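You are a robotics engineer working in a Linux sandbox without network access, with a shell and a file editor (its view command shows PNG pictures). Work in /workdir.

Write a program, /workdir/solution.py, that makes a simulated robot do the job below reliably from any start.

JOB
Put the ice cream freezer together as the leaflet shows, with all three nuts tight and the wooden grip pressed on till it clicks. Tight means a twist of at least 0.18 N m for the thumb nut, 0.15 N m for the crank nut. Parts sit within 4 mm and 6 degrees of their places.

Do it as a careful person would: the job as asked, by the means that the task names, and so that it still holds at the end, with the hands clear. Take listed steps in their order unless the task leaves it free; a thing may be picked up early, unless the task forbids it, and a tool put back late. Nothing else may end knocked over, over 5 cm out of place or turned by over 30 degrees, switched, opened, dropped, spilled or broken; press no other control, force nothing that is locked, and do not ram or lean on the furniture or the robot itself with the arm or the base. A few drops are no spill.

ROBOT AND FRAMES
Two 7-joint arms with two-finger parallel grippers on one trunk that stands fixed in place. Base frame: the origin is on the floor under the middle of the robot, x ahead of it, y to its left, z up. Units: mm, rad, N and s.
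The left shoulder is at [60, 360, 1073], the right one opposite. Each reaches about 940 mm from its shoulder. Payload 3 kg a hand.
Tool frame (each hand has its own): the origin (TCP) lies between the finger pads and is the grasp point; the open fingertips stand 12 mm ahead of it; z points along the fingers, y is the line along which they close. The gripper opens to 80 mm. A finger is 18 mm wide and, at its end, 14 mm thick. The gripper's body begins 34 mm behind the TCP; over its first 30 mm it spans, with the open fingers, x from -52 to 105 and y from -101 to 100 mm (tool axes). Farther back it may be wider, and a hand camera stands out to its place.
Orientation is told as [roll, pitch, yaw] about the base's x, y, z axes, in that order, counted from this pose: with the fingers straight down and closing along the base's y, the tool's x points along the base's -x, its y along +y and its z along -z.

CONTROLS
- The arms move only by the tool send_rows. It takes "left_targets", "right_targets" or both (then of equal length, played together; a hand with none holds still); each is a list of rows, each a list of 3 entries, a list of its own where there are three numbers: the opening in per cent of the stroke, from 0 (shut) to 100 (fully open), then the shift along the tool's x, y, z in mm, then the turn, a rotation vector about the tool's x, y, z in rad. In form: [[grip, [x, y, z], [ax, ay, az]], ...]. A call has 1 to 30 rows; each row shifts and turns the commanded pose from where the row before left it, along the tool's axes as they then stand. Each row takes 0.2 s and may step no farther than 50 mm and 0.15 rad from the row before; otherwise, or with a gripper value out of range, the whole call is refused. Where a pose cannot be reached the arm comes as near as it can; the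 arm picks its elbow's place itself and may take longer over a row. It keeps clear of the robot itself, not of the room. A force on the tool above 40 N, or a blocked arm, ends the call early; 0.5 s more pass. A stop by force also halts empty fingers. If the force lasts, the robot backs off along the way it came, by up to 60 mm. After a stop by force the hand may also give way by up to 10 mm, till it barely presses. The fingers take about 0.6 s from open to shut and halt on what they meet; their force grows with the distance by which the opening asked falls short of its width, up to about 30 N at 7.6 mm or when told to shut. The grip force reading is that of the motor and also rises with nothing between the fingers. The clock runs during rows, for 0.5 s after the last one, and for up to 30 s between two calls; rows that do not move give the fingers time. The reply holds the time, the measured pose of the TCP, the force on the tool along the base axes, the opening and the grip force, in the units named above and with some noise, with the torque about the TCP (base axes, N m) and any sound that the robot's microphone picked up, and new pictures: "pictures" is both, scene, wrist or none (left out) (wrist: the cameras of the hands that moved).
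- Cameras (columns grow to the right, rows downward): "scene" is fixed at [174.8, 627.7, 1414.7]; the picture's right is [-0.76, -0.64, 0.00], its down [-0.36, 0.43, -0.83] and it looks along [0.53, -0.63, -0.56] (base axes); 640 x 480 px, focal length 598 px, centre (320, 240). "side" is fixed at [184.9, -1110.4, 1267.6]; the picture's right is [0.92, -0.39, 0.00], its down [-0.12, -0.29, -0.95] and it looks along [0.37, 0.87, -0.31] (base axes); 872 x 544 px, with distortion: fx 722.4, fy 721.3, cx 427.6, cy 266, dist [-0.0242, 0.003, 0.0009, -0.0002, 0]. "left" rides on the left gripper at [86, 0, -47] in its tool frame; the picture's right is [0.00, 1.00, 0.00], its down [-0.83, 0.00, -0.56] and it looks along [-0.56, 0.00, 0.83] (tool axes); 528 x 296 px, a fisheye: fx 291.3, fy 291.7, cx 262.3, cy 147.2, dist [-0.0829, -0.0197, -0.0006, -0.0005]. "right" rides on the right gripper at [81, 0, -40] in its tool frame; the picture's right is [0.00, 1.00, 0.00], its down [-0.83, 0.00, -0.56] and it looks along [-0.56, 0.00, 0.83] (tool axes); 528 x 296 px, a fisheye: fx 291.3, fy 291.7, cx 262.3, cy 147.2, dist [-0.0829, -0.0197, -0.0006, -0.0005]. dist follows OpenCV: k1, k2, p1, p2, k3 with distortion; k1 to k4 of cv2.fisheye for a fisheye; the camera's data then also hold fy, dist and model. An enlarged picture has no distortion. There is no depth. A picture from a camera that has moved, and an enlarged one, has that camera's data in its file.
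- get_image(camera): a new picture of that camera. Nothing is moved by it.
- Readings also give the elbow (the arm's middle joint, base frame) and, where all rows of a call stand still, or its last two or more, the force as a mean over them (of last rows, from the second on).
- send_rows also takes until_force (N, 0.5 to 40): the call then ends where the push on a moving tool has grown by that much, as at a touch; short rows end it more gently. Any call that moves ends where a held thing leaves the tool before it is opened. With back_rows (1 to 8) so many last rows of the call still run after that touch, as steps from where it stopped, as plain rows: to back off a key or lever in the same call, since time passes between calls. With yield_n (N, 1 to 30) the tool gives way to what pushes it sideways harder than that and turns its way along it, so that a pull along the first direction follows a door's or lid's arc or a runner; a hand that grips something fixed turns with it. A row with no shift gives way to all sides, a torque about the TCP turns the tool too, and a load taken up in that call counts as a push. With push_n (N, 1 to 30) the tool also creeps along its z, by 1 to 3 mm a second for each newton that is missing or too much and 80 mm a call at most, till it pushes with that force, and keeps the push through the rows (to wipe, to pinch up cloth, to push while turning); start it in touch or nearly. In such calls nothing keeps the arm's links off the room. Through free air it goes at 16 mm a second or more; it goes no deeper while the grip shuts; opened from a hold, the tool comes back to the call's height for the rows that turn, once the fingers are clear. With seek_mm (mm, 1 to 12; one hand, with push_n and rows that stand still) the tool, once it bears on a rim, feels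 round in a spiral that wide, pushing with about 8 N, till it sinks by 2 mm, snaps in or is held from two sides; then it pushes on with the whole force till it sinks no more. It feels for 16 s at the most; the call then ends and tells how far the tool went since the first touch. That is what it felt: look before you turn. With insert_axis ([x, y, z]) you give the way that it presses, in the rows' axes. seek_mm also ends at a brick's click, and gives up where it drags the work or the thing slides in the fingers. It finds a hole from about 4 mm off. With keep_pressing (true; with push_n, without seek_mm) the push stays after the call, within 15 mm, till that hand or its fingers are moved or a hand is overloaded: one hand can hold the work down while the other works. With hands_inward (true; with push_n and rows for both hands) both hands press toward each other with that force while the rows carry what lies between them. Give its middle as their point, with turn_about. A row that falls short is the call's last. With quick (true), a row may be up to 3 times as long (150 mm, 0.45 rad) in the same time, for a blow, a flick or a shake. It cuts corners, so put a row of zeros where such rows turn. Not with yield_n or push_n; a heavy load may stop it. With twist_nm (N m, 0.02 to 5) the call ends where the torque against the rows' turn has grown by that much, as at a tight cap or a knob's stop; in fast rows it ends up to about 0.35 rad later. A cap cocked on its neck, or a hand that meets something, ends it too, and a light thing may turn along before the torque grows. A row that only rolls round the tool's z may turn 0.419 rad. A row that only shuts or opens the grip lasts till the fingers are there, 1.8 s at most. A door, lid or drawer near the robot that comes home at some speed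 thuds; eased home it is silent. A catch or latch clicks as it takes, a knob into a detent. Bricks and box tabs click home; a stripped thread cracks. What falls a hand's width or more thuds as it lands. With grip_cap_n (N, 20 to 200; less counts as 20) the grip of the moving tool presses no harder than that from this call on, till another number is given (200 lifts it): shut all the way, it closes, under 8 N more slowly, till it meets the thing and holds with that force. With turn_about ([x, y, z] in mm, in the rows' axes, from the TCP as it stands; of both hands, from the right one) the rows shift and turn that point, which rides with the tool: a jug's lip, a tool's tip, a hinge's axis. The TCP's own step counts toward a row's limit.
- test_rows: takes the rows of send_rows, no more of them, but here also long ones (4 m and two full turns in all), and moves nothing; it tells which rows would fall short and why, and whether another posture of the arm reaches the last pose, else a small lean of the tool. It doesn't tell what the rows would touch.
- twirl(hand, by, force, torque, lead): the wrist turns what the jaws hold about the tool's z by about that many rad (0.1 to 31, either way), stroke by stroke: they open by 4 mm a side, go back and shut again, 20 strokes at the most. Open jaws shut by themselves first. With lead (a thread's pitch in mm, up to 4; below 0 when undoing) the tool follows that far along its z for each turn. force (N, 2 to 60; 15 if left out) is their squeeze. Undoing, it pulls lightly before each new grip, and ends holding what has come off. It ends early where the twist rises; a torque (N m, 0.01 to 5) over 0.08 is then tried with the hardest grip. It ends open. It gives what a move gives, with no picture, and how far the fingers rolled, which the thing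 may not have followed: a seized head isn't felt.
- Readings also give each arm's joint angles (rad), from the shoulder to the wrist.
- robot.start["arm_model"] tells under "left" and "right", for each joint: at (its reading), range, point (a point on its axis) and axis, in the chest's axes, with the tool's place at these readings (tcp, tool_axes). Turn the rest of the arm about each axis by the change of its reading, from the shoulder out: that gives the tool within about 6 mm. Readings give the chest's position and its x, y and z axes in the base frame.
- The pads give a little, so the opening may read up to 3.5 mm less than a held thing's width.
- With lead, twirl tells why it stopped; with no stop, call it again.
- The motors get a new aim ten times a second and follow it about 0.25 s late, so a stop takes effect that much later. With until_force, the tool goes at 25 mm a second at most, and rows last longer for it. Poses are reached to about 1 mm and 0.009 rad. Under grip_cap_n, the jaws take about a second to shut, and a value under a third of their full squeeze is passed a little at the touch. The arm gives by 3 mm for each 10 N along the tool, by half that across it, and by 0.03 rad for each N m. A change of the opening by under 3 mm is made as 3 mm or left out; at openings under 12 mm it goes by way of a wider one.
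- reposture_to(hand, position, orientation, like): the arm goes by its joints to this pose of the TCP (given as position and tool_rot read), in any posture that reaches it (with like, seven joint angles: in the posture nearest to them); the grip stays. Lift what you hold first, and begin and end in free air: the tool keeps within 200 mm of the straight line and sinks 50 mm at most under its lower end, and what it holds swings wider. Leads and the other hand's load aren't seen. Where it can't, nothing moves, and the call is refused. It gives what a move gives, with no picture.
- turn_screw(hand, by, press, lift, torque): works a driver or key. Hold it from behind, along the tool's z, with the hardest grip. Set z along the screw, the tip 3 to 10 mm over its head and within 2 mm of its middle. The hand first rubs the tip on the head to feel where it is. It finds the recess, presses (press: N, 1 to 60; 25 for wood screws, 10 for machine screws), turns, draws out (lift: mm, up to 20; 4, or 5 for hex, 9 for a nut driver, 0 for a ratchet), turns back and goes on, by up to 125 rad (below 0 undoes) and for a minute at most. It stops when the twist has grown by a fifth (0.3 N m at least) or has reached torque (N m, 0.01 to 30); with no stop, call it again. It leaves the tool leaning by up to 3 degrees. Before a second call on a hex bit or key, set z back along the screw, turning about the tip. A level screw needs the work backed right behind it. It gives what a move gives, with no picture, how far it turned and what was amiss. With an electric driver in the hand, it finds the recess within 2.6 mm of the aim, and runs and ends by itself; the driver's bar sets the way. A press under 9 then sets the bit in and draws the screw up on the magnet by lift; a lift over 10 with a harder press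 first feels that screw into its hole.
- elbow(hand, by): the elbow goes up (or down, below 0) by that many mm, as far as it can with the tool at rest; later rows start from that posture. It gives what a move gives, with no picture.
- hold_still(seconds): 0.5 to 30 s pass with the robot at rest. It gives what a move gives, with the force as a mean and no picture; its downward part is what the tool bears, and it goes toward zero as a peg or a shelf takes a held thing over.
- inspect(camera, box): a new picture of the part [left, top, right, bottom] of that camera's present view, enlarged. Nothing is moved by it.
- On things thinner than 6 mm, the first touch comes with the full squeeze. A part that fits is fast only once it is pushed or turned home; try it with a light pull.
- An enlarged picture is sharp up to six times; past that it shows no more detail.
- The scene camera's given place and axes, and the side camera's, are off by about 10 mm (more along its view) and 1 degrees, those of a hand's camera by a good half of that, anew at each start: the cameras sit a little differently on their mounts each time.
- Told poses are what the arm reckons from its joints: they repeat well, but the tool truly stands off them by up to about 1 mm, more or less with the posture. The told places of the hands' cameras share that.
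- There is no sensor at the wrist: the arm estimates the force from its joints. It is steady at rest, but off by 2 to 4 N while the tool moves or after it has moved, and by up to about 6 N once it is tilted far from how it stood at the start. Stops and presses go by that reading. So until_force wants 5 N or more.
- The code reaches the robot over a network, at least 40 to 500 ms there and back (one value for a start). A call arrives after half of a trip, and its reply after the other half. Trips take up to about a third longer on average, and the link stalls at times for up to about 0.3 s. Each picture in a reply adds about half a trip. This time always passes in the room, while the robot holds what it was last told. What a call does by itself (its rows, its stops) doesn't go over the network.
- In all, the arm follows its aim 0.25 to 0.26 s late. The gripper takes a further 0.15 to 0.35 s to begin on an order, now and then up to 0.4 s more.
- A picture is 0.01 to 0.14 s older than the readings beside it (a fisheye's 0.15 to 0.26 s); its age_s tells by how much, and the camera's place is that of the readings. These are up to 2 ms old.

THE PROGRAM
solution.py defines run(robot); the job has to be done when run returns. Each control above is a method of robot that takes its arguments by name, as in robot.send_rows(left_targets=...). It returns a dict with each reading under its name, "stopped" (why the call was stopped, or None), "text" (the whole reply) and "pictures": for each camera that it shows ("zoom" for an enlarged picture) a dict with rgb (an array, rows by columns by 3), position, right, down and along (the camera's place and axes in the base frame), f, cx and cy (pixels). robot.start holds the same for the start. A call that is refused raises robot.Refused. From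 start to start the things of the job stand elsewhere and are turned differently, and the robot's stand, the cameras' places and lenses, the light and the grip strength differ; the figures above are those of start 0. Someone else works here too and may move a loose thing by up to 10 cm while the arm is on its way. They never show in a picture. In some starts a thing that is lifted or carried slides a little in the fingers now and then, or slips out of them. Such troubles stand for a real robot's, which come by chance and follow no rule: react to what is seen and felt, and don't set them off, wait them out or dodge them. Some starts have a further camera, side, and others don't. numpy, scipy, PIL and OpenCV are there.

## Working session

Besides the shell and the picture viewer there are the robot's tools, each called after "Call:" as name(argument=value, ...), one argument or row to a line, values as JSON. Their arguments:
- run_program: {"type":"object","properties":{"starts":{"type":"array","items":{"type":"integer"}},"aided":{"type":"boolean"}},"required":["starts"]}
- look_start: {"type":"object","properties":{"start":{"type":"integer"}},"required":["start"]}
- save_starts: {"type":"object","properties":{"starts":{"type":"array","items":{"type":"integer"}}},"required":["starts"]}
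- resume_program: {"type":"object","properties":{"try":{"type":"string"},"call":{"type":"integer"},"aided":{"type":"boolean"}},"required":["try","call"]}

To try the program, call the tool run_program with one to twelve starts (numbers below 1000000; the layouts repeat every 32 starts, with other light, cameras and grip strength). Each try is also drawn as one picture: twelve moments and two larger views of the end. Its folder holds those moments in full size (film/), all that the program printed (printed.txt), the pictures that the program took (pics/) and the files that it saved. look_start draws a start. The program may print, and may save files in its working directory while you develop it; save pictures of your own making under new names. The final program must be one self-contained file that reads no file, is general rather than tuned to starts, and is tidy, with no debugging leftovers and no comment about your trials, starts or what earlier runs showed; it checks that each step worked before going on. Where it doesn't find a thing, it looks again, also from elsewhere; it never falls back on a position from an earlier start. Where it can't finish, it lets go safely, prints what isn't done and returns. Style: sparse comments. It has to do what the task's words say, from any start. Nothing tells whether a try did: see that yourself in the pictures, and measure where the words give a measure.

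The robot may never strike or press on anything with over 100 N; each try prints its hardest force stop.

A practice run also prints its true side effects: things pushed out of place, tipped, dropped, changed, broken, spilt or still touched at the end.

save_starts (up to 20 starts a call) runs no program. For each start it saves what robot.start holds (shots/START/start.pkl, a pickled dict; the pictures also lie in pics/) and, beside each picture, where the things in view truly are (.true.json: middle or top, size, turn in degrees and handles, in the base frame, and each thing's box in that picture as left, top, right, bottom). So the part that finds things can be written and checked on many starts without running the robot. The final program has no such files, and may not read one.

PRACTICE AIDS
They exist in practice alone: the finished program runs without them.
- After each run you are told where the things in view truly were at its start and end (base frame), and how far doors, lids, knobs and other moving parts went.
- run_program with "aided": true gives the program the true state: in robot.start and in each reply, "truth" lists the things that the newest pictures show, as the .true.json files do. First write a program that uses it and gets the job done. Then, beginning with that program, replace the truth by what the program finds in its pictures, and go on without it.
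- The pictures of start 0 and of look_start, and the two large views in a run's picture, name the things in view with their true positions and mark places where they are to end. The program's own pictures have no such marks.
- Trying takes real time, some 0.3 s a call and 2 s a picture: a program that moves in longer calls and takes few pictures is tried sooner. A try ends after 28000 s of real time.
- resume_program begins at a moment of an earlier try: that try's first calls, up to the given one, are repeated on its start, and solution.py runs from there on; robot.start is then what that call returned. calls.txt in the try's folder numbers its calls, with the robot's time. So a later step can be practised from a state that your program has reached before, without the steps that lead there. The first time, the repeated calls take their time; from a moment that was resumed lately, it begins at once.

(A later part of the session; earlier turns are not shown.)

```bash
cd /workdir; ls; wc -l src/*; cat src/f_bench.py
```

```text
__pycache__
dev
pics
runs
shots
solution.py
src
src_v1
src_v2
start0
tab.py
  242 src/a_geometry.py
   74 src/b_shapes.py
  259 src/c_vision.py
  141 src/d_parts.py
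  236 src/e_hand.py
  521 src/f_bench.py
  315 src/g_job.py
 1788 total
# ---------------------------------------------------------------- keeping track of the things

SURE = 0.62
LOOKOUTS = (680, 230), (610, 390), (660, 60)


class Bench:
    """What is known of the things on the table, and the ways to look at them."""

    def __init__(self, robot):
        self.link = Link(robot)
        self.left, self.right = self.hands = [Hand(self.link, name) for name in ('left', 'right')]
        self.things = [Thing(part) for part in
                       (TUB, BRIDGE, LID, CAN, CRANK, THUMB_NUT, THUMB_NUT, DASHER, GRIP, CRANK_NUT)]
        self.tub, self.bridge, self.lid, self.can, self.crank, *self.thumb_nuts = self.things[:7]
        self.dasher, self.grip, self.crank_nut = self.things[7:]
        self.tub.seat = np.eye(4)
        self.site, self.phantoms, self.failures = None, [], Counter()

    def others(self, thing=None):
        held = [hand.load for hand in self.hands]
        return [t for t in self.things if t is not thing and t.T is not None and t not in held]

    def loose(self, thing=None):
        return [t for t in self.others(thing) if t.seat is None]

    def scene(self, thing=None):
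        return [(t.part.shape, t.T) for t in self.others(thing) if not (t if t.seat is None else self.tub).lost]

    def obstacles(self, thing=None):
        return skins(self.others(thing))

    def place(self, thing, T):
        """Notes a thing's pose; what is mounted on it goes with it."""
        for rider in {self.tub: self.others(thing), self.crank: [self.grip]}.get(thing, ()):
            if rider.seat is not None:
                rider.T = T @ inv(thing.T) @ rider.T
        thing.T, thing.lost = T, False

    def appearance(self, thing):
        """The part to look for and what may hide it. The tub is taken with all that is fixed on it."""
        if thing is not self.tub or thing.T is None:
            return thing.part, self.scene(thing)
        fixed = [t for t in (self.tub, self.lid, self.bridge, *self.thumb_nuts) if t.seat is not None]
        inside = [self.can] * (self.can.seat is not None and self.lid.seat is None)
        part = copy(TUB)
        part.shape = Assembly([(t.part.shape, inv(thing.T) @ t.T) for t in fixed + inside])
        return part, [(t.part.shape, t.T) for t in self.loose() if not t.lost]

    def passes(self, hand, start, goal):
        """Whether the hand and its load keep well clear on the way. Low down, the ends may be tight."""
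        P = self.obstacles()
        tree = cKDTree(P)
        for T in hand.between(start, goal, 10):
            room = hand.clearance(T, hand.hold.width if hand.load else hand.jaws, P)
            if hand.load:
                skin = apply(T @ hand.carried, hand.load.part.shape.skin)
                room = min(room, tree.query(skin, distance_upper_bound=30)[0].min(), 3 * (skin[:, 2].min() - TABLE))
            ends = [norm((T - end)[:3, 3]) for end in (start, goal) if end[2, 3] < TABLE + 50]
            if room < min([24] + [1 + distance / 5 for distance in ends]):
                return False
        return True

    def travel(self, hand, T, within=2.0):
        """Goes up, across and down to T: with a load as low as is safe, else above all loose things."""
        start = hand.T
        height = max(start[2, 3] + 12, T[2, 3]) if hand.load else TABLE + 215
        while height < TABLE + 380 and not self.passes(hand, raised(start, height), raised(T, height)):
            height += 15
        hand.go(raised(start, height), raised(T, height), T, within=within)

    def park(self, hand):
        T = tool_pose((540, -460 * hand.side, 1080))
        if hand.miss(T) > 10:
            hand.raise_elbow()
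            self.travel(hand, T, within=8)

    def call_up(self, hand):
        self.park(self.left if hand is self.right else self.right)

    def overview(self, hand, lookout=LOOKOUTS[0]):
        hand.jaws = 80
        self.travel(hand, tool_pose((lookout[0], -lookout[1] * hand.side, 1080), tilt=-0.35), within=8)
        return hand.view([72, 0, 452, 296])

    def search(self, thing, views, stances):
        """Looks for a thing all over the views; of like finds, one in reach and near where it was counts."""
        def merit(T, score):
            astray = 0 if thing.T is None else norm((T - thing.T)[:2, 3])
            return score - 0.05 * lean_of(T) - astray / 2000 - max(0, T[0, 3] - 880) / 400

        part, others = self.appearance(thing)
        taken = [t.heart for t in self.others(thing) if not t.lost and t.seat is None] + self.phantoms
        found = [recognise(view, part, T, others) for view in views for stance in stances
                 for T in scan(view, part, stance, others)[:6]]
        found = [(T, score) for T, score in found
                 if score > SURE and all(norm((apply(T, part.heart) - spot)[:2]) > 18 for spot in taken)]
        if found:
            T = max(found, key=lambda find: merit(*find))[0]
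            self.place(thing, T @ upright(yaw=pi) if thing is self.tub and yaw_of(T) > 0 else T)

    def review(self, view):
        """Checks the things on the table that the view should show, and looks for those that are lost."""
        for thing in self.others():
            if thing.lost or not thing.on_table or norm(thing.heart - view.camera[:3, 3]) > 580:
                continue
            part, others = self.appearance(thing)
            shown, least, leeway = (0.5, SURE, (24, 0.5)) if thing is self.tub else (0.8, 0.5, ())
            if view.shown(part.shape, thing.T, others) > shown:
                T, score = recognise(view, part, thing.T, others, *leeway)
                if score > least:
                    self.place(thing, T)
                thing.lost = score <= least
        for thing in self.things:
            if thing.lost and thing is self.crank and thing.seat is not None:
                self.follow_crank(view)
            elif thing.lost:
                thing.T = thing.last = thing.last if thing.doubtful else thing.T
                self.search(thing, [view], thing.part.stances)
                thing.doubtful = thing is not self.tub

    def follow_crank(self, view):
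        """Finds which way the mounted crank points."""
        crank = self.crank
        shape = Assembly([(t.part.shape, inv(crank.T) @ t.T) for t in (crank, self.grip) if t.seat is not None])
        others = [(t.part.shape, t.T) for t in [self.crank_nut] if t.seat is not None]
        T, agreement = locate([view], shape, crank.T, crank.T[:3, 3], (4, 4, 0), spread(pi, 0.04)[:, None] * UP,
                              ON_TABLE, behind=others, thrift=0.01)
        if agreement > 0.55 and view.shown(shape, T, []) > 0.9:
            self.place(crank, T)

    def vantages(self, thing):
        """The poses from which a hand's camera has the thing close by, as (cost, hand, pose), the best first."""
        others, P, options = self.scene(thing), self.obstacles(), []
        for hand in self.hands:
            for distance, yaw, tilt in grid((190, 260, 330), COMPASS[::2], (0, 0.3, 0.6)):
                T = tool_pose(0, yaw, tilt)
                T = shifted(T, thing.heart - apply(T @ hand.mount.T, (0, 0, distance)))
                if hand.strain(T) < 12 and T[0, 3] > 450 and hand.clearance(T, 80, P) > 24:
                    hidden = hidden_by(others, thing.heart + ring(0, 0, 12, 8), (T @ hand.mount.T)[:3, 3]).mean()
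                    options.append((hand.strain(T) + 30 * hidden + distance / 40 + 5 * tilt, hand, T))
        return sorted(options, key=lambda option: option[0])

    def study(self, thing):
        """Tells from two sides, close by, how a thing rests; it is lost again if it is not there."""
        options = self.vantages(thing)
        if options:
            _, hand, first = options[0]
            second = min(options, key=lambda option: option[0] + 1000 * (option[1] is not hand)
                         + 40 * max(0, 1.2 - abs(yaw_of(option[2] @ inv(first)))))[2]
            self.call_up(hand)
            hand.jaws, views = 80, []
            for T in (first, second):
                self.travel(hand, T, within=15)
                views.append(hand.look(thing.skin, 25))
            T, agreement = best_stance(views, thing.part, thing.heart, self.scene(thing))
            if agreement > SURE:
                thing.T, thing.doubtful = T, False
                return
        thing.lost = True
        self.phantoms.append(thing.heart)

    def find(self, thing):
        """Has a fresh look at the thing's part of the table, and goes on looking till it is found."""
        hands = self.hands if thing.T is None or thing.T[1, 3] > 0 else self.hands[::-1]
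        self.phantoms = []
        for lookout in LOOKOUTS[::-1] if thing is self.tub else LOOKOUTS:
            for hand in hands:
                self.call_up(hand)
                view = self.overview(hand, lookout)
                for _ in range(2):
                    self.review(view)
                    if thing.lost:
                        break
                    if thing.doubtful:
                        self.study(thing)
                    if not thing.lost:
                        return
        raise Trouble(f'the {thing.part.name} is nowhere to be seen')

    def find_missing(self):
        for thing in self.things:
            if thing.lost or thing.doubtful:
                with suppress(Trouble):
                    self.find(thing)

    def get_bearings(self):
        """Finds where the cameras truly sit, from the fingers and the tub, and then all things."""
        fingers = [[hand.view_fingers()] for hand in self.hands]
        views = []
        for hand in self.hands:
            hand.go(tool_pose((hand.T[0, 3], -hand.side * LOOKOUTS[0][1], 1080)), within=8)
        for hand, seen in zip(self.hands, fingers):
            views.append(self.overview(hand))
            seen[:] = hand.find_camera(seen + [hand.view_fingers()])
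        self.search(self.tub, views, TUB.stances)
        if self.tub.lost:
            self.find(self.tub)
        for hand, seen in zip(self.hands, fingers):
            self.call_up(hand)
            x, y = np.clip(self.tub.T[:2, 3], (680, -60), (810, 60))
            tub, sights = Placement(self.tub.T, (9, 9, 0.5, 0.001, 0.001, 0.05)), []
            for T in (tool_pose((x - 70, y - 30 * hand.side, 1030)),
                      frame(spin([0, -0.4, 0]), (x - 110, y - 10 * hand.side, 1030)) @ tool_pose(0, 2.6 * hand.side)):
                hand.go(T)
                sights.append(Sight(hand.look(self.tub.skin, 10), TUB.shape, tub, trust=0.05))
            fit(seen + sights, [hand.mount, tub], (8, 6, 4, 3, 2.5))
            self.place(self.tub, tub.T)
        for thing in self.things:
            if thing.lost:
                self.search(thing, views, thing.part.stances[:1])
        self.find_missing()

    def measure(self, thing, views, pivot, reach=6, rise=2, lean=0.002, turn=0.06):
        """Fits a thing in close views; the arm's own errors go into its pose."""
        turn *= bool(thing.part.period_in(thing.T))
        turns = [UP * a + thing.T[:3, 1] * b for a in spread(turn, 0.03) for b in spread(0.12 * (lean > 0.05), 0.06)]
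        T, agreement = locate(views, thing.part.shape, thing.T, pivot, (reach, reach, rise), turns,
                              (reach, reach, rise, lean, lean, turn), behind=self.scene(thing))
        if agreement < 0.5:
            thing.lost = thing.seat is None or thing is self.crank
            raise Trouble(f'the {thing.part.name} is not where it was expected')
        self.place(thing, T)


# ---------------------------------------------------------------- taking and moving things

SPOTS = np.arange(500, 1000, 5), np.arange(-650, 650, 5)
BERTH = 100


class Handler(Bench):
    """Takes things, stands them up and clears the way, so that the tub stands at a site in easy reach."""

    def effort(self, hand, hold, T, P, least=5, rises=(0, 30, 70, 120)):
        """How awkward it is to get to tool pose T and away among the points; infinite where it can't be done."""
        strain, room = max(hand.strain(T), hand.strain(shifted(T, hold.way_out(T) * rises[-1]))), np.inf
        for way in {tuple(rise * way) for rise in rises for way in (UP, hold.way_out(T))}:
            if strain < np.inf and room >= least:
                room = min(room, hand.clearance(shifted(T, way), hold.opening, P))
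        return strain + 2 * max(0, 22 - room) + 15 * self.failures[hand, hold] if room >= least else np.inf

    def grasps(self, part, T, holds, P, least=5):
        """The ways to take a part that stands at T, as (effort, hand, hold)."""
        for hold in holds:
            tool = T @ hold.T
            tilt = pi - lean_of(tool)
            if tilt < 1.2 and abs(tool[2, 1]) < 0.2 and spares(hold, part.shape):
                for hand in self.hands:
                    effort = self.effort(hand, hold, tool, P, least) + 50 * tilt
                    if effort < np.inf:
                        yield effort, hand, hold

    def best_grasps(self, thing, holds, least=5):
        grasps = self.grasps(thing.part, thing.T, holds, self.obstacles(thing), least)
        return sorted(grasps, key=lambda option: option[0])

    def take(self, hand, thing, hold):
        def pose(distance):
            T = thing.T @ hold.T
            return shifted(T, hold.way_out(T) * distance)

        self.call_up(hand)
        hand.jaws, views = hold.opening, []
        hover = 24 + ((thing.skin - pose(0)[:3, 3]) @ hold.way_out(pose(0))).max()
        self.failures[hand, hold] += 1
        for distance, reach in ((hover + 60, 10), (hover, 4)):
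            hand.go(pose(distance)) if views else self.travel(hand, pose(distance))
            views.append(hand.look(thing.skin, 12))
            self.measure(thing, views, thing.heart, reach)
        hand.go(pose(hover - 8), within=0.6)
        if hand.feel(pose(0)):
            raise Trouble(f'something is in the way of the fingers at the {thing.part.name}')
        hand.go(pose(0), within=0.7)
        hand.grip(0)
        hand.hold, hand.carried = hold, inv(hand.T) @ thing.T
        if not hand.holding:
            raise Trouble(f'the fingers missed the {thing.part.name}')
        self.failures[hand, hold] -= 1
        hand.carried = shifted(hand.carried, [0, -(hand.carried @ hold.T)[1, 3], 0])
        hand.load = thing

    def let_go(self, hand, T):
        """Opens the fingers and draws them clear of the thing, which then stands at T."""
        thing, hand.load = hand.load, None
        self.place(thing, T)
        hand.grip(hand.hold.opening)
        way = hand.hold.way_out(hand.T)
        hand.go(shifted(hand.T, way * (30 + ((thing.skin - hand.T[:3, 3]) @ way).max())), pace=15, within=4)

    def set_down(self, hand, place):
        T = place @ inv(hand.carried)
        if apply(hand.T @ hand.carried, hand.load.part.shape.skin)[:, 2].min() > TABLE + 15:
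            hand.go(raised(hand.T, TABLE + 320), within=8)
        self.travel(hand, shifted(T, UP * 12))
        hand.feel(shifted(T, UP * -6), 6)
        self.let_go(hand, place)

    def in_way(self, skin, place):
        """Whether the tub would come too near to the points on its way to the place."""
        limit = 128 if skin[:, 2].max() > TABLE + 120 else min(98, off_way(skin, self.tub.T, self.tub.T).min() - 1)
        return off_way(skin, self.tub.T, place).min() < limit

    def handy(self, thing, T, P, least):
        """Whether the thing could be taken from T to be mounted or righted, among the points and beside the freezer."""
        part, freezer = thing.part, [TUB.shape.skin]
        if thing not in (self.can, self.dasher, self.bridge):
            freezer += [BRIDGE.shape.skin + 135 * UP, DASHER.shape.skin + 23 * UP]
        holds, T = part.holds, part.settled(T)
        if lean_of(T) > 0.5:
            holds = [hold for hold in part.pinches if righted(hold, part, lean_of(T) > 2.5) is not None]
        return any(self.grasps(part, T, holds, np.vstack([P, apply(self.site, np.vstack(freezer))]), least))

    def free_places(self, thing, hand, stance, shunned):
        """Poses in this stance with room round them, off the tub's way and the table's edge, the nearest first."""
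        spots, skin = grid(*SPOTS), apply(stance, thing.part.shape.skin)
        room = np.minimum(off_way(spots, self.tub.T, self.site) - 150, spots[:, 0] - TABLE_X[0] - 35)
        for other in self.others(thing):
            margin = 50 if max(skin[:, 2].max(), other.top - TABLE) > 60 else 22
            room = np.minimum(room, cKDTree(other.skin[:, :2]).query(spots)[0] - margin)
        if shunned is not None:
            room = np.minimum(room, cKDTree(shunned[:, :2]).query(spots)[0] - BERTH - skin[:, 2].max())
        turns = spread(pi if thing.fallen else pi / 2, pi / 6)
        places = grid(np.arange(580, 861, 15), np.arange(-495, 496, 15), turns)
        elsewhere = norm(places[:, :2] - thing.heart[:2], axis=1) > 25 * (not thing.fallen)
        places = places[elsewhere & (norm(places[:, :2] - hand.shoulder[:2], axis=1) < 740)]
        P = (places @ [1, 1j, 0])[:, None] + np.exp(1j * places[:, 2:]) * (skin[::1 + len(skin) // 60] @ [1, 1j, 0])
        cells = [np.searchsorted(axis[:-1], values) for axis, values in zip(SPOTS, (P.real, P.imag))]
        room = room.reshape(len(SPOTS[0]), -1)[tuple(cells)].min(1)
        cost = norm(places[:, :2] - thing.heart[:2], axis=1) + 20 * abs(places[:, 2]) - 5 * room.clip(0, 25)
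        return (upright(x, y, TABLE, turn) @ stance for x, y, turn in places[room > 0][np.argsort(cost[room > 0])])

    def free_place(self, thing, hand, hold, stance, shunned=None):
        """The nearest place that is free and handy, and that the hold can bring the thing to."""
        turn = hand.coordinates(thing.T @ hold.T)[6] - hand.coordinates(stance @ hold.T)[6]
        P = self.obstacles(thing)
        for T in islice(self.free_places(thing, hand, upright(yaw=turn) @ stance, shunned), 0, 1500, 5):
            if self.effort(hand, hold, T @ hold.T, P, 10) < 30 and self.handy(thing, T, P, 14):
                return T
        return None

    def moves(self, thing):
        """Lists of ways to carry the thing off, as (effort, hand, hold, stance to end in); the better kinds first."""
        part = thing.part
        if thing.fallen:
            grasps = self.best_grasps(thing, part.pinches, 3)
            stances = [righted(hold, part, lean_of(thing.T) > 2.5) for _, _, hold in grasps]
            yield [(effort + 150 * lean_of(stance), hand, hold, stance)
                   for (effort, hand, hold), stance in zip(grasps, stances) if stance is not None]
        stance = min(part.stances, key=lambda stance: norm(stance[2, :3] - thing.T[2, :3]))
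        for holds in (part.holds, part.pinches):
            yield [(*grasp, stance) for grasp in self.best_grasps(thing, holds, 3)]

    def relocate(self, thing, shunned=None):
        """Carries the thing to a free place, well away from the shunned points; tells whether there was a way."""
        if thing.doubtful and not thing.lost:
            self.study(thing)
        if thing.lost:
            return False
        if self.beyond_reach(thing):
            self.fetch(thing)
        fallen = thing.fallen
        for moves in self.moves(thing):
            options = []
            for hand in self.hands:
                own = sorted((move for move in moves if move[1] is hand), key=lambda move: move[0])
                for effort, _, hold, stance in own[:2] + own[2:12:4]:
                    place = self.free_place(thing, hand, hold, stance, shunned)
                    if place is not None:
                        options.append((effort + 0.2 * norm((place - thing.T)[:2, 3]), hand, hold, place))
            if options:
                _, hand, hold, place = min(options, key=lambda option: option[0])
                self.take(hand, thing, hold)
                self.set_down(hand, place)
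                thing.lost = fallen
                return True
        return False

    def beyond_reach(self, thing):
        return not any(self.grasps(thing.part, thing.T, thing.part.holds + thing.part.pinches, NOTHING))

    def lanes(self, bridge):
        """Ways to push the crank arm under the bridge and draw it back, as (effort, hand, hold, pose, pull)."""
        P = skins(t for t in self.others() if t.seat is not None)
        for effort, hand, hold in self.best_grasps(self.crank, PIN_HOLDS):
            x, y, _ = bridge.heart - hand.shoulder
            pull = np.hypot(x, y) - 850
            for swerve in spread(0.45, 0.15):
                T = upright(*bridge.heart[:2], TABLE + 7, np.arctan2(y, x) + pi + swerve)
                extra = max(self.effort(hand, hold, T @ upright(back) @ hold.T, P) for back in (0, pull + 50))
                if extra < np.inf and cKDTree(P).query(bridge.skin + pull * T[:3, 0])[0].min() > 8:
                    yield effort + extra + 30 * abs(swerve), hand, hold, T, pull

    def fetch(self, thing):
        """Brings the bridge in from beyond reach: the crank arm, held by its pin, lifts it under the arch."""
        crank = self.crank
        if thing is not self.bridge or thing.fallen:
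            thing.doubtful = True
            raise Trouble(f'the {thing.part.name} seems to be out of reach')
        lane = None if crank.fallen else min(self.lanes(thing), key=lambda option: option[0], default=None)
        if lane is None:
            self.move_aside(crank)
            raise Trouble('there was no way to fetch the bridge')
        _, hand, hold, T, pull = lane
        way = T[:3, 0]
        swept = np.vstack([thing.skin + pull * way, T[:3, 3] + np.arange(0, pull + 270, 10)[:, None] * way])
        for other in self.loose():
            gap = cKDTree(swept[:, :2]).query(other.skin[:, :2])[0].min()
            if other not in (thing, crank) and gap < 2 * (other.top - TABLE):
                self.relocate(other, swept)
        self.take(hand, crank, hold)
        T = T @ inv(hand.carried)
        self.travel(hand, shifted(T, 50 * way), within=1)
        thing.lost = True
        if not hand.feel(T):
            lift = 15 * UP
            hand.go(*[shifted(T, step) for step in (lift, lift + pull * way, pull * way)], pace=4)
            thing.T = shifted(thing.T, pull * way)
        hand.go(shifted(T, (pull + 50) * way), pace=8)
        self.put_away(hand)
        self.find(thing)

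    def put_away(self, hand):
        thing = hand.load
        place = self.free_place(thing, hand, hand.hold, np.eye(4))
        self.set_down(hand, thing.T if place is None else place)

    def drag_tub(self, places):
        """Drags the tub to the first of the places that it can be brought to; tells whether there was one."""
        tub, P = self.tub, skins(self.loose())
        grasps = self.best_grasps(tub, TUB.holds)
        for place in places:
            options = [(effort + self.effort(hand, hold, place @ hold.T, P) + 40 * (hold.width > 20), hand, hold)
                       for effort, hand, hold in grasps
                       if all(hand.clearance(T, hold.width, P) > 5
                              for T in hand.between(tub.T @ hold.T, place @ hold.T, 25))]
            effort, hand, hold = min(options, key=lambda option: option[0], default=(np.inf, None, None))
            if effort < np.inf:
                self.take(hand, tub, hold)
                hand.go(upright(*place[:2, 3], tub.T[2, 3], yaw_of(place)) @ inv(hand.carried), pace=8, within=3)
                self.let_go(hand, place)
                tub.lost = True
                self.find(tub)
                return True
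        return False

    def make_room(self, thing):
        """Moves the neighbour that hems the thing in the most and can be moved."""
        tree = cKDTree(thing.skin[:, :2])
        gaps = {t: tree.query(t.skin[:, :2])[0].min() - (t.top - TABLE) / 2 for t in [self.tub, *self.loose(thing)]}
        for neighbour in sorted(gaps, key=gaps.get)[:4]:
            if neighbour is self.tub:
                places = [shifted(self.tub.T, way) for way in grid(spread(120, 30), spread(120, 30), [0])]
                places = [T for T in places if 640 < T[0, 3] < 810 and norm((T - self.tub.T)[:3, 3]) > 50
                          and not any(self.in_way(t.skin, T) for t in self.loose())]
                if self.drag_tub(sorted(places, key=lambda T: -tree.query(T[:2, 3])[0])[:12]):
                    return
            elif gaps[neighbour] < BERTH and self.relocate(neighbour, thing.skin):
                return
        raise Trouble(f'there is no room to take the {thing.part.name}')

    def move_aside(self, thing):
        for _ in range(4):
            if thing.lost or thing.on_table:
                self.find(thing)
            if self.relocate(thing):
                return
            self.make_room(thing)
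        raise Trouble(f'the {thing.part.name} cannot be moved')

    def choose_site(self):
        """Both hands work over the tub's middle, and the right one brings a nut to either stud."""
        jobs = (self.left, 0, 330), (self.right, 0, 300), (self.right, 102, 200), (self.right, -102, 200)
        tub, hearts = self.tub.T, np.array([t.heart for t in self.loose()]).reshape(-1, 3)

        def cost(site):
            strain = sum(hand.strain(tool_pose(apply(site, (x, 0, z)), hand.easy_yaw(site))) for hand, x, z in jobs)
            crowding = (190 - off_way(hearts, tub, site)).clip(0).sum()
            return strain + 0.1 * norm((site - tub)[:3, 3]) + 20 * abs(yaw_of(inv(site) @ tub)) + 0.3 * crowding

        return min((upright(x, y, TABLE, yaw_of(tub) + turn)
                    for x, y, turn in grid(np.arange(660, 761, 10), spread(50, 10), spread(0.3, 0.15))), key=cost)

    def bring_tub(self):
        """Clears the tub's way and draws it to its site, unless it stands there."""
        if self.tub.lost:
            self.find(self.tub)
        self.site = self.choose_site() if self.site is None else self.site
        off = inv(self.site) @ self.tub.T
        if norm(off[:2, 3]) < (20 if self.can.seat is None else 40) and abs(yaw_of(off)) < 0.3:
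            return
        self.find_missing()
        for thing in sorted(self.loose(), key=lambda t: -t.top):
            if self.in_way(thing.skin, self.site):
                self.move_aside(thing)
            elif not self.handy(thing, thing.T, NOTHING, 10):
                self.find(thing)
                self.relocate(thing)
        self.find(self.tub)
        if any(self.in_way(t.skin, self.site) for t in self.loose()):
            raise Trouble("something has come into the tub's way")
        if not self.drag_tub([self.site]):
            self.move_aside(min(self.loose(), key=lambda t: off_way(t.skin, self.tub.T, self.site).min() - t.top))
            raise Trouble('there was no room to take hold of the tub')

    def recover(self):
        """Leaves both hands empty and clear of the things."""
        for hand in self.hands:
            thing = hand.load
            if thing and thing is not self.tub and hand.holding:
                try:
                    self.set_down(hand, thing.T) if thing.on_table else self.put_away(hand)
                except Trouble:
                    if hand.load and hand.holding:
                        hand.feel(shifted(hand.T, UP * (TABLE - hand.T[2, 3])))
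            if thing:
                thing.lost, hand.load = True, None
            hand.grip(max(hand.jaws, hand.reading('opening') + 12))
            hand.go(raised(hand.T, 1020), within=30)
```

```bash
cd /workdir; cat src/g_job.py; cat dev/build.py
```

```text
# ---------------------------------------------------------------- the leaflet's steps

CRANK_YAW = -pi / 3
THREAD = 6
NUDGES = np.vstack([np.zeros(3), ring(0, 0, 1.1, 6)[[0, 2, 4, 3, 5, 1]]])


class Joint:
    """How a thing goes to its seat in the tub's frame.

    At `clear` above the seat it moves freely, and held `aside` it lets the camera see the guides
    within `span` of the seat. Each stage is a guide to follow and the height to go down to.
    """

    def __init__(self, thing, seat, clear, aside, span, *stages):
        self.thing, self.seat, self.stages = thing, seat, stages
        self.clear, self.aside, self.span = clear, aside, span
        self.guides = list(dict.fromkeys(guide for guide, _ in stages))
        self.way = None

    def goal(self, turn, guide=None, rise=0.0):
        seats = [g.T @ inv(g.seat) @ self.seat for g in (guide or self.guides[-1], self.guides[-1])]
        return upright(*seats[0][:3, 3] + UP * rise, yaw_of(seats[1]) + turn)

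    def peeks(self, T):
        return [shifted(T, UP * self.clear + side * self.aside * T[:3, 1]) for side in (1, -1)]

    def focus(self, guide):
        P = guide.skin
        P = P[norm(P[:, :2] - self.goal(0, guide)[:2, 3], axis=1) < self.span]
        return P[P[:, 2] > P[:, 2].max() - 45]


class Job(Handler):
    def steps(self):
        tub, can, dasher, crank = self.tub, self.can, self.dasher, self.crank
        arm = upright(z=178, yaw=CRANK_YAW)

        def mounting(thing, *joint):
            return f'mounting the {thing.part.name}', partial(self.mount, Joint(thing, *joint))

        yield 'finding the parts', self.get_bearings
        yield 'drawing the tub within reach', self.bring_tub
        yield mounting(can, upright(z=20), 155, 30, 120, (tub, 17), (tub, 0))
        yield mounting(dasher, upright(z=23, yaw=CRANK_YAW), 152, 45, 45, (can, 121), (can, 60), (can, 0))
        yield mounting(self.lid, upright(z=130), 90, 62, 45, (dasher, 80), (dasher, 40), (can, 20), (can, 10))
        yield mounting(self.bridge, upright(z=135), 82, 40, 120, (dasher, 50), (dasher, 31), (tub, 28), (tub, 0))
        for nut, x in zip(self.thumb_nuts, (102, -102)):
            yield mounting(nut, upright(x, z=148), 28, 30, 20, (tub, 16), (tub, 0))
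            yield 'tightening the thumb nut', partial(self.tighten_thumb_nut, nut)
        yield mounting(crank, arm, 42, 35, 10, (dasher, 31), (dasher, 14), (dasher, 0))
        yield mounting(self.crank_nut, upright(z=196), 28, 35, 10, (dasher, 13), (dasher, 0))
        yield 'tightening the crank nut', self.tighten_crank_nut
        yield mounting(self.grip, arm @ upright(80, z=13), 40, 32, 15, (crank, 29), (crank, 0))
        yield 'pressing the wooden grip on', self.press_grip
        yield 'setting the crank as shown', self.set_crank

    def plan(self, joint):
        """The easiest way to take the thing and mount it: hand, hold and the turn about its seat."""
        thing, P = joint.thing, self.obstacles(joint.thing)
        turns = np.arange(0, 2 * pi - 0.01, thing.part.period or pi / 12)
        last = joint.stages[-1][1]
        best, choice = np.inf, None
        for effort, hand, hold in [] if thing.fallen else self.best_grasps(thing, thing.part.holds):
            if effort >= best:
                break
            for turn in turns:
                T = joint.goal(turn) @ hold.T
                total = effort + max(hand.strain(peek) for peek in joint.peeks(T))
                if total < best:
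                    total += self.effort(hand, hold, shifted(T, UP * last), P, 0.5, (0, 25, joint.clear))
                if total < best:
                    best, choice = total, (hand, hold, turn)
        return choice

    def prepare(self, joint):
        """Finds the thing, and moves it where that is needed, till there is a plan."""
        thing = joint.thing
        for _ in range(5):
            self.bring_tub()
            if thing.lost or thing.on_table:
                self.find(thing)
            choice = self.plan(joint)
            if choice:
                return choice
            self.move_aside(thing)
        raise Trouble(f'there is no way to mount the {thing.part.name}')

    def mount(self, joint):
        try:
            joint.way = hand, hold, turn = self.prepare(joint)
        except Trouble:
            if not (joint.way and joint.thing.lost):
                raise
            # It may have slipped onto its seat.
            self.confirm(joint)
            return
        self.take(hand, joint.thing, hold)
        for nudge in NUDGES:
            self.take_aim(hand, joint, turn)
            if self.insert(hand, joint, turn, nudge):
                break
        else:
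            raise Trouble(f'the {joint.thing.part.name} does not go on')
        self.let_go(hand, hand.T @ hand.carried)
        self.confirm(joint)

    def confirm(self, joint):
        thing, (hand, hold, turn) = joint.thing, joint.way
        self.call_up(hand)
        thing.T, views = joint.goal(0), []
        P = thing.skin[thing.skin[:, 2] > thing.top - 45]
        for T in joint.peeks(joint.goal(turn) @ hold.T):
            hand.go(raised(hand.T, T[2, 3]), T)
            views.append(hand.look(P, 10))
        self.measure(thing, views, P.mean(0), 10, 8, lean=0.1 if thing in (self.lid, self.crank) else 0.002)
        if thing is self.grip:
            # The crank turns freely under it.
            x, y, _ = (thing.T - self.crank.T)[:3, 3]
            self.place(self.crank, upright(*self.crank.T[:3, 3], np.arctan2(y, x)))
        error = (thing.T - joint.goal(0))[:3, 3]
        if norm(error[:2]) > 3.5 or abs(error[2]) > 3 or lean_of(thing.T) > (0.2 if thing is self.crank else 0.06):
            raise Trouble(f'the {thing.part.name} does not sit properly')
        thing.seat = joint.seat

    def take_aim(self, hand, joint, turn):
        """Measures the guides and the thing in the hand, from either side of the seat."""
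        thing, views = joint.thing, {t: [] for t in (joint.thing, *joint.guides)}
        for k, T in enumerate(joint.peeks(joint.goal(turn) @ inv(hand.carried))):
            hand.go(T) if k else self.travel(hand, T)
            views[thing].append(hand.look(apply(hand.T @ hand.carried, thing.part.shape.skin), 6))
            for guide in joint.guides:
                views[guide].append(hand.look(joint.focus(guide), 10))
        turns = spread(0.12, 0.04)[:, None] * [0, 1, 0]
        hand.carried, agreement = locate(views.pop(thing), thing.part.shape, hand.carried, np.zeros(3), (4, 0, 6),
                                         turns, (1, 0.3, 1, 0.01, 0.03, 0.01), riding=True)
        if agreement < 0.5:
            raise Trouble(f'the {thing.part.name} has shifted in the fingers')
        for guide in joint.guides[::-1]:
            for view in views[guide]:
                view.covers.append((thing.part.shape, view.tool @ hand.carried))
            self.measure(guide, views[guide], joint.focus(guide).mean(0))

    def insert(self, hand, joint, turn, nudge):
        """Lowers the thing stage by stage; tells whether it came down to its seat."""
        def pose(guide, rise):
            return shifted(joint.goal(turn, guide, rise) @ inv(hand.carried), nudge)

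        hand.go(pose(joint.guides[0], joint.clear))
        hand.go(pose(*joint.stages[0]), within=0.35, pace=15)
        for guide, rise in joint.stages[1:]:
            goal = pose(guide, rise)
            if hand.feel(shifted(goal, UP * (-4 if rise == 0 else 0))) and hand.T[2, 3] > goal[2, 3] + 2.5:
                hand.go(raised(hand.T, pose(guide, joint.clear)[2, 3]), pace=10)
                return False
        return True

    def regard(self, hand, thing, yaw, above=(0, 0, 17), **slack):
        """Measures a mounted thing on the way down to a point of it."""
        views, point = [], apply(thing.T, above)
        for rise in (90, 35):
            T = tool_pose(point + UP * rise, yaw)
            hand.go(T) if views else self.travel(hand, T)
            views.append(hand.look(thing.skin, 10))
        self.measure(thing, views, thing.heart, **slack)

    def screw(self, hand, fork, nut, yaw, sweep, twist):
        """Turns the nut down in strokes round the tool's yaw, till it bears the twist and the fingers slip on it."""
        def rewind():
            *_, height, _, _, _, angle = hand.coordinates(hand.T) - hand.coordinates(T)
            return hand.twist(opening, angle, height)

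        def stroke(pace):
            return hand.twist(0, sweep, sweep / (2 * pi), pace)

        def turn(rows, **options):
            stopped = hand.send(rows, **options)
            if not hand.holding:
                raise Trouble(f'the fingers missed the {nut.part.name}')
            return stopped

        hand.hold = nut.part.holds[0]
        hand.jaws = opening = hand.hold.width + 9
        self.regard(hand, nut, yaw, rise=6)
        seated = self.tub.T[2, 3] + nut.seat[2, 3] - THREAD
        T = tool_pose(nut.T[:3, 3] + 14.5 * UP, yaw + sweep / 2)
        hand.go(shifted(T, UP * 24), within=0.5)
        if hand.feel(T):
            raise Trouble(f'something is in the way of the fingers at the {nut.part.name}')
        hand.go(T, within=0.6)
        for _ in range(int((min(nut.T[2, 3] - seated, THREAD) - 0.7) * 2 * pi / sweep)):
            turn(rewind() + stroke(0.4))
        for _ in range(24):
            turn(rewind() + hand.twist(0, 0, 0))
            if turn(stroke(0.12)[1:], twist_nm=twist):
                hand.send(rewind())
                if hand.bears(twist + 0.01):
                    break
        else:
            raise Trouble(f'the {nut.part.name} does not get tight')
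        fork.grip(0)
        for _ in range(4):
            turn(rewind() + stroke(0.12))
        hand.grip(opening)
        hand.go(shifted(hand.T, UP * 50), pace=15)
        nut.T[2, 3] = seated
        self.regard(hand, nut, yaw, rise=6)
        if nut.T[2, 3] > seated + 3:
            raise Trouble(f'the {nut.part.name} is stuck above its seat')

    def tighten(self, nut, hand, yaw, sweep, twist, lever, width):
        """The other hand stands round the lever like a fork, so that nothing turns along with the nut."""
        fork = self.left if hand is self.right else self.right
        x, y, _ = self.tub.T[:3, 3] - lever
        T = tool_pose(lever, np.arctan2(y, x), 0.85)
        self.call_up(fork)
        fork.jaws = width + 20
        self.travel(fork, backed(T, 45), within=0.8)
        try:
            if fork.feel(T):
                raise Trouble(f'something is in the way of the {fork.name} fingers')
            fork.grip(width + 4)
            self.screw(hand, fork, nut, yaw, sweep, twist)
        finally:
            fork.grip(width + 20)
            fork.go(backed(T, 90), pace=15, within=10)
            self.park(fork)
        self.park(hand)

    def tighten_thumb_nut(self, nut):
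        x, y, _ = (self.tub.T - nut.T)[:3, 3]
        ear = apply(self.tub.T, (-1.04 * nut.seat[0, 3], 0, 134))
        self.tighten(nut, self.left if y < 0 else self.right, np.arctan2(y, x), 2.2, 0.18, ear, 28)

    def regard_crank(self):
        self.call_up(self.right)
        self.right.jaws = 60
        self.regard(self.right, self.crank, yaw_of(self.crank.T) + pi, (50, 0, 60),
                    reach=12, rise=6, lean=0.1, turn=0.12)

    def tighten_crank_nut(self):
        self.regard_crank()
        crank, nut, yaw = self.crank, self.crank_nut, yaw_of(self.crank.T)
        level = upright(*crank.T[:2, 3], self.tub.T[2, 3] + crank.seat[2, 3], yaw)
        self.tighten(nut, self.left, yaw, 1.6, 0.15, apply(level, (80, 0, 7)), 25)
        self.place(crank, level)
        self.regard_crank()

    def press_grip(self):
        hand, grip, yaw = self.right, self.grip, yaw_of(self.crank.T) + pi
        self.call_up(hand)
        hand.jaws = 40
        self.regard(hand, grip, yaw, (0, 0, 35))
        hand.grip(0)
        T = tool_pose(apply(grip.T, (0, 0, 54)), yaw)
        hand.go(shifted(T, UP * 8), within=0.5)
        self.link.heard, free = '', hand.reading('contact_force')[2]
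        hand.feel(shifted(T, UP * -10), 6)
        for _ in range(25):
            hand.send(hand.rows([upright(z=1)] * 2 + [np.eye(4)] * 2))
            if hand.reading('contact_force')[2] - free > (24 if self.link.heard else 33):
                break
        else:
            raise Trouble('the wooden grip does not bear a press')
        hand.go(shifted(T, UP * 40), pace=10)

    def set_crank(self):
        """Leads the crank by its wooden grip to where the leaflet shows it."""
        hand, crank = self.right, self.crank
        self.find(self.tub)
        for _ in range(3):
            self.regard_crank()
            error = wrap(yaw_of(self.tub.T) + CRANK_YAW - yaw_of(crank.T))
            if abs(error) < 0.04:
                return
            hub, hold = upright(*crank.T[:3, 3], yaw_of(crank.T)), tool_pose((80, 0, 47), pi)
            hand.jaws = 44
            hand.go(shifted(hub @ hold, UP * 30), within=0.8)
            if hand.feel(hub @ hold):
                raise Trouble('something is in the way of the fingers at the wooden grip')
            hand.grip(28)
            hand.go(hub @ upright(yaw=error + 0.01 * np.sign(error)) @ hold, pace=5, within=1)
            hand.grip(44)
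            hand.go(shifted(hand.T, UP * 40))
            self.place(crank, hub @ upright(yaw=error))
        raise Trouble('the crank does not stay where it is led')

    def work(self):
        steps = list(self.steps())
        for k, (name, step) in enumerate(steps):
            if not self.attempt(name, step):
                print('Not done:', ', '.join(name for name, _ in steps[k:]))
                with suppress(Trouble):
                    self.recover()
                break
        for hand in self.hands:
            with suppress(Trouble):
                self.park(hand)

    def attempt(self, name, step):
        for again in range(8):
            try:
                if again:
                    self.recover()
                if again and self.site is not None:
                    self.find(self.tub)
                step()
                return True
            except Trouble as trouble:
                print(f'While {name}: {trouble}.')
        return False


def run(robot):
    Job(robot).work()
"""build.py [final] | [resume RUN CALL FIRST LAST] ; extra patch in dev/patch.py if 'patch' given"""
import glob,sys
a=sys.argv[1:];s=''.join(open(f).read() for f in sorted(glob.glob('/workdir/src/[a-y]_*.py')))
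if 'final' not in a:
    s+=open('/workdir/dev/z_debug.py').read()
    s+='RESUME = '+(repr((open(f'/workdir/runs/{a[1]}/state{a[2]}.pkl','rb').read(),int(a[3]),int(a[4]))) if a and a[0]=='resume' else 'None')+'\n'
    if 'patch' in a: s+=open('/workdir/dev/patch.py').read()
compile(s,'solution.py','exec');open('/workdir/solution.py','w').write(s);print(len(s.split('\n')),'lines')
```

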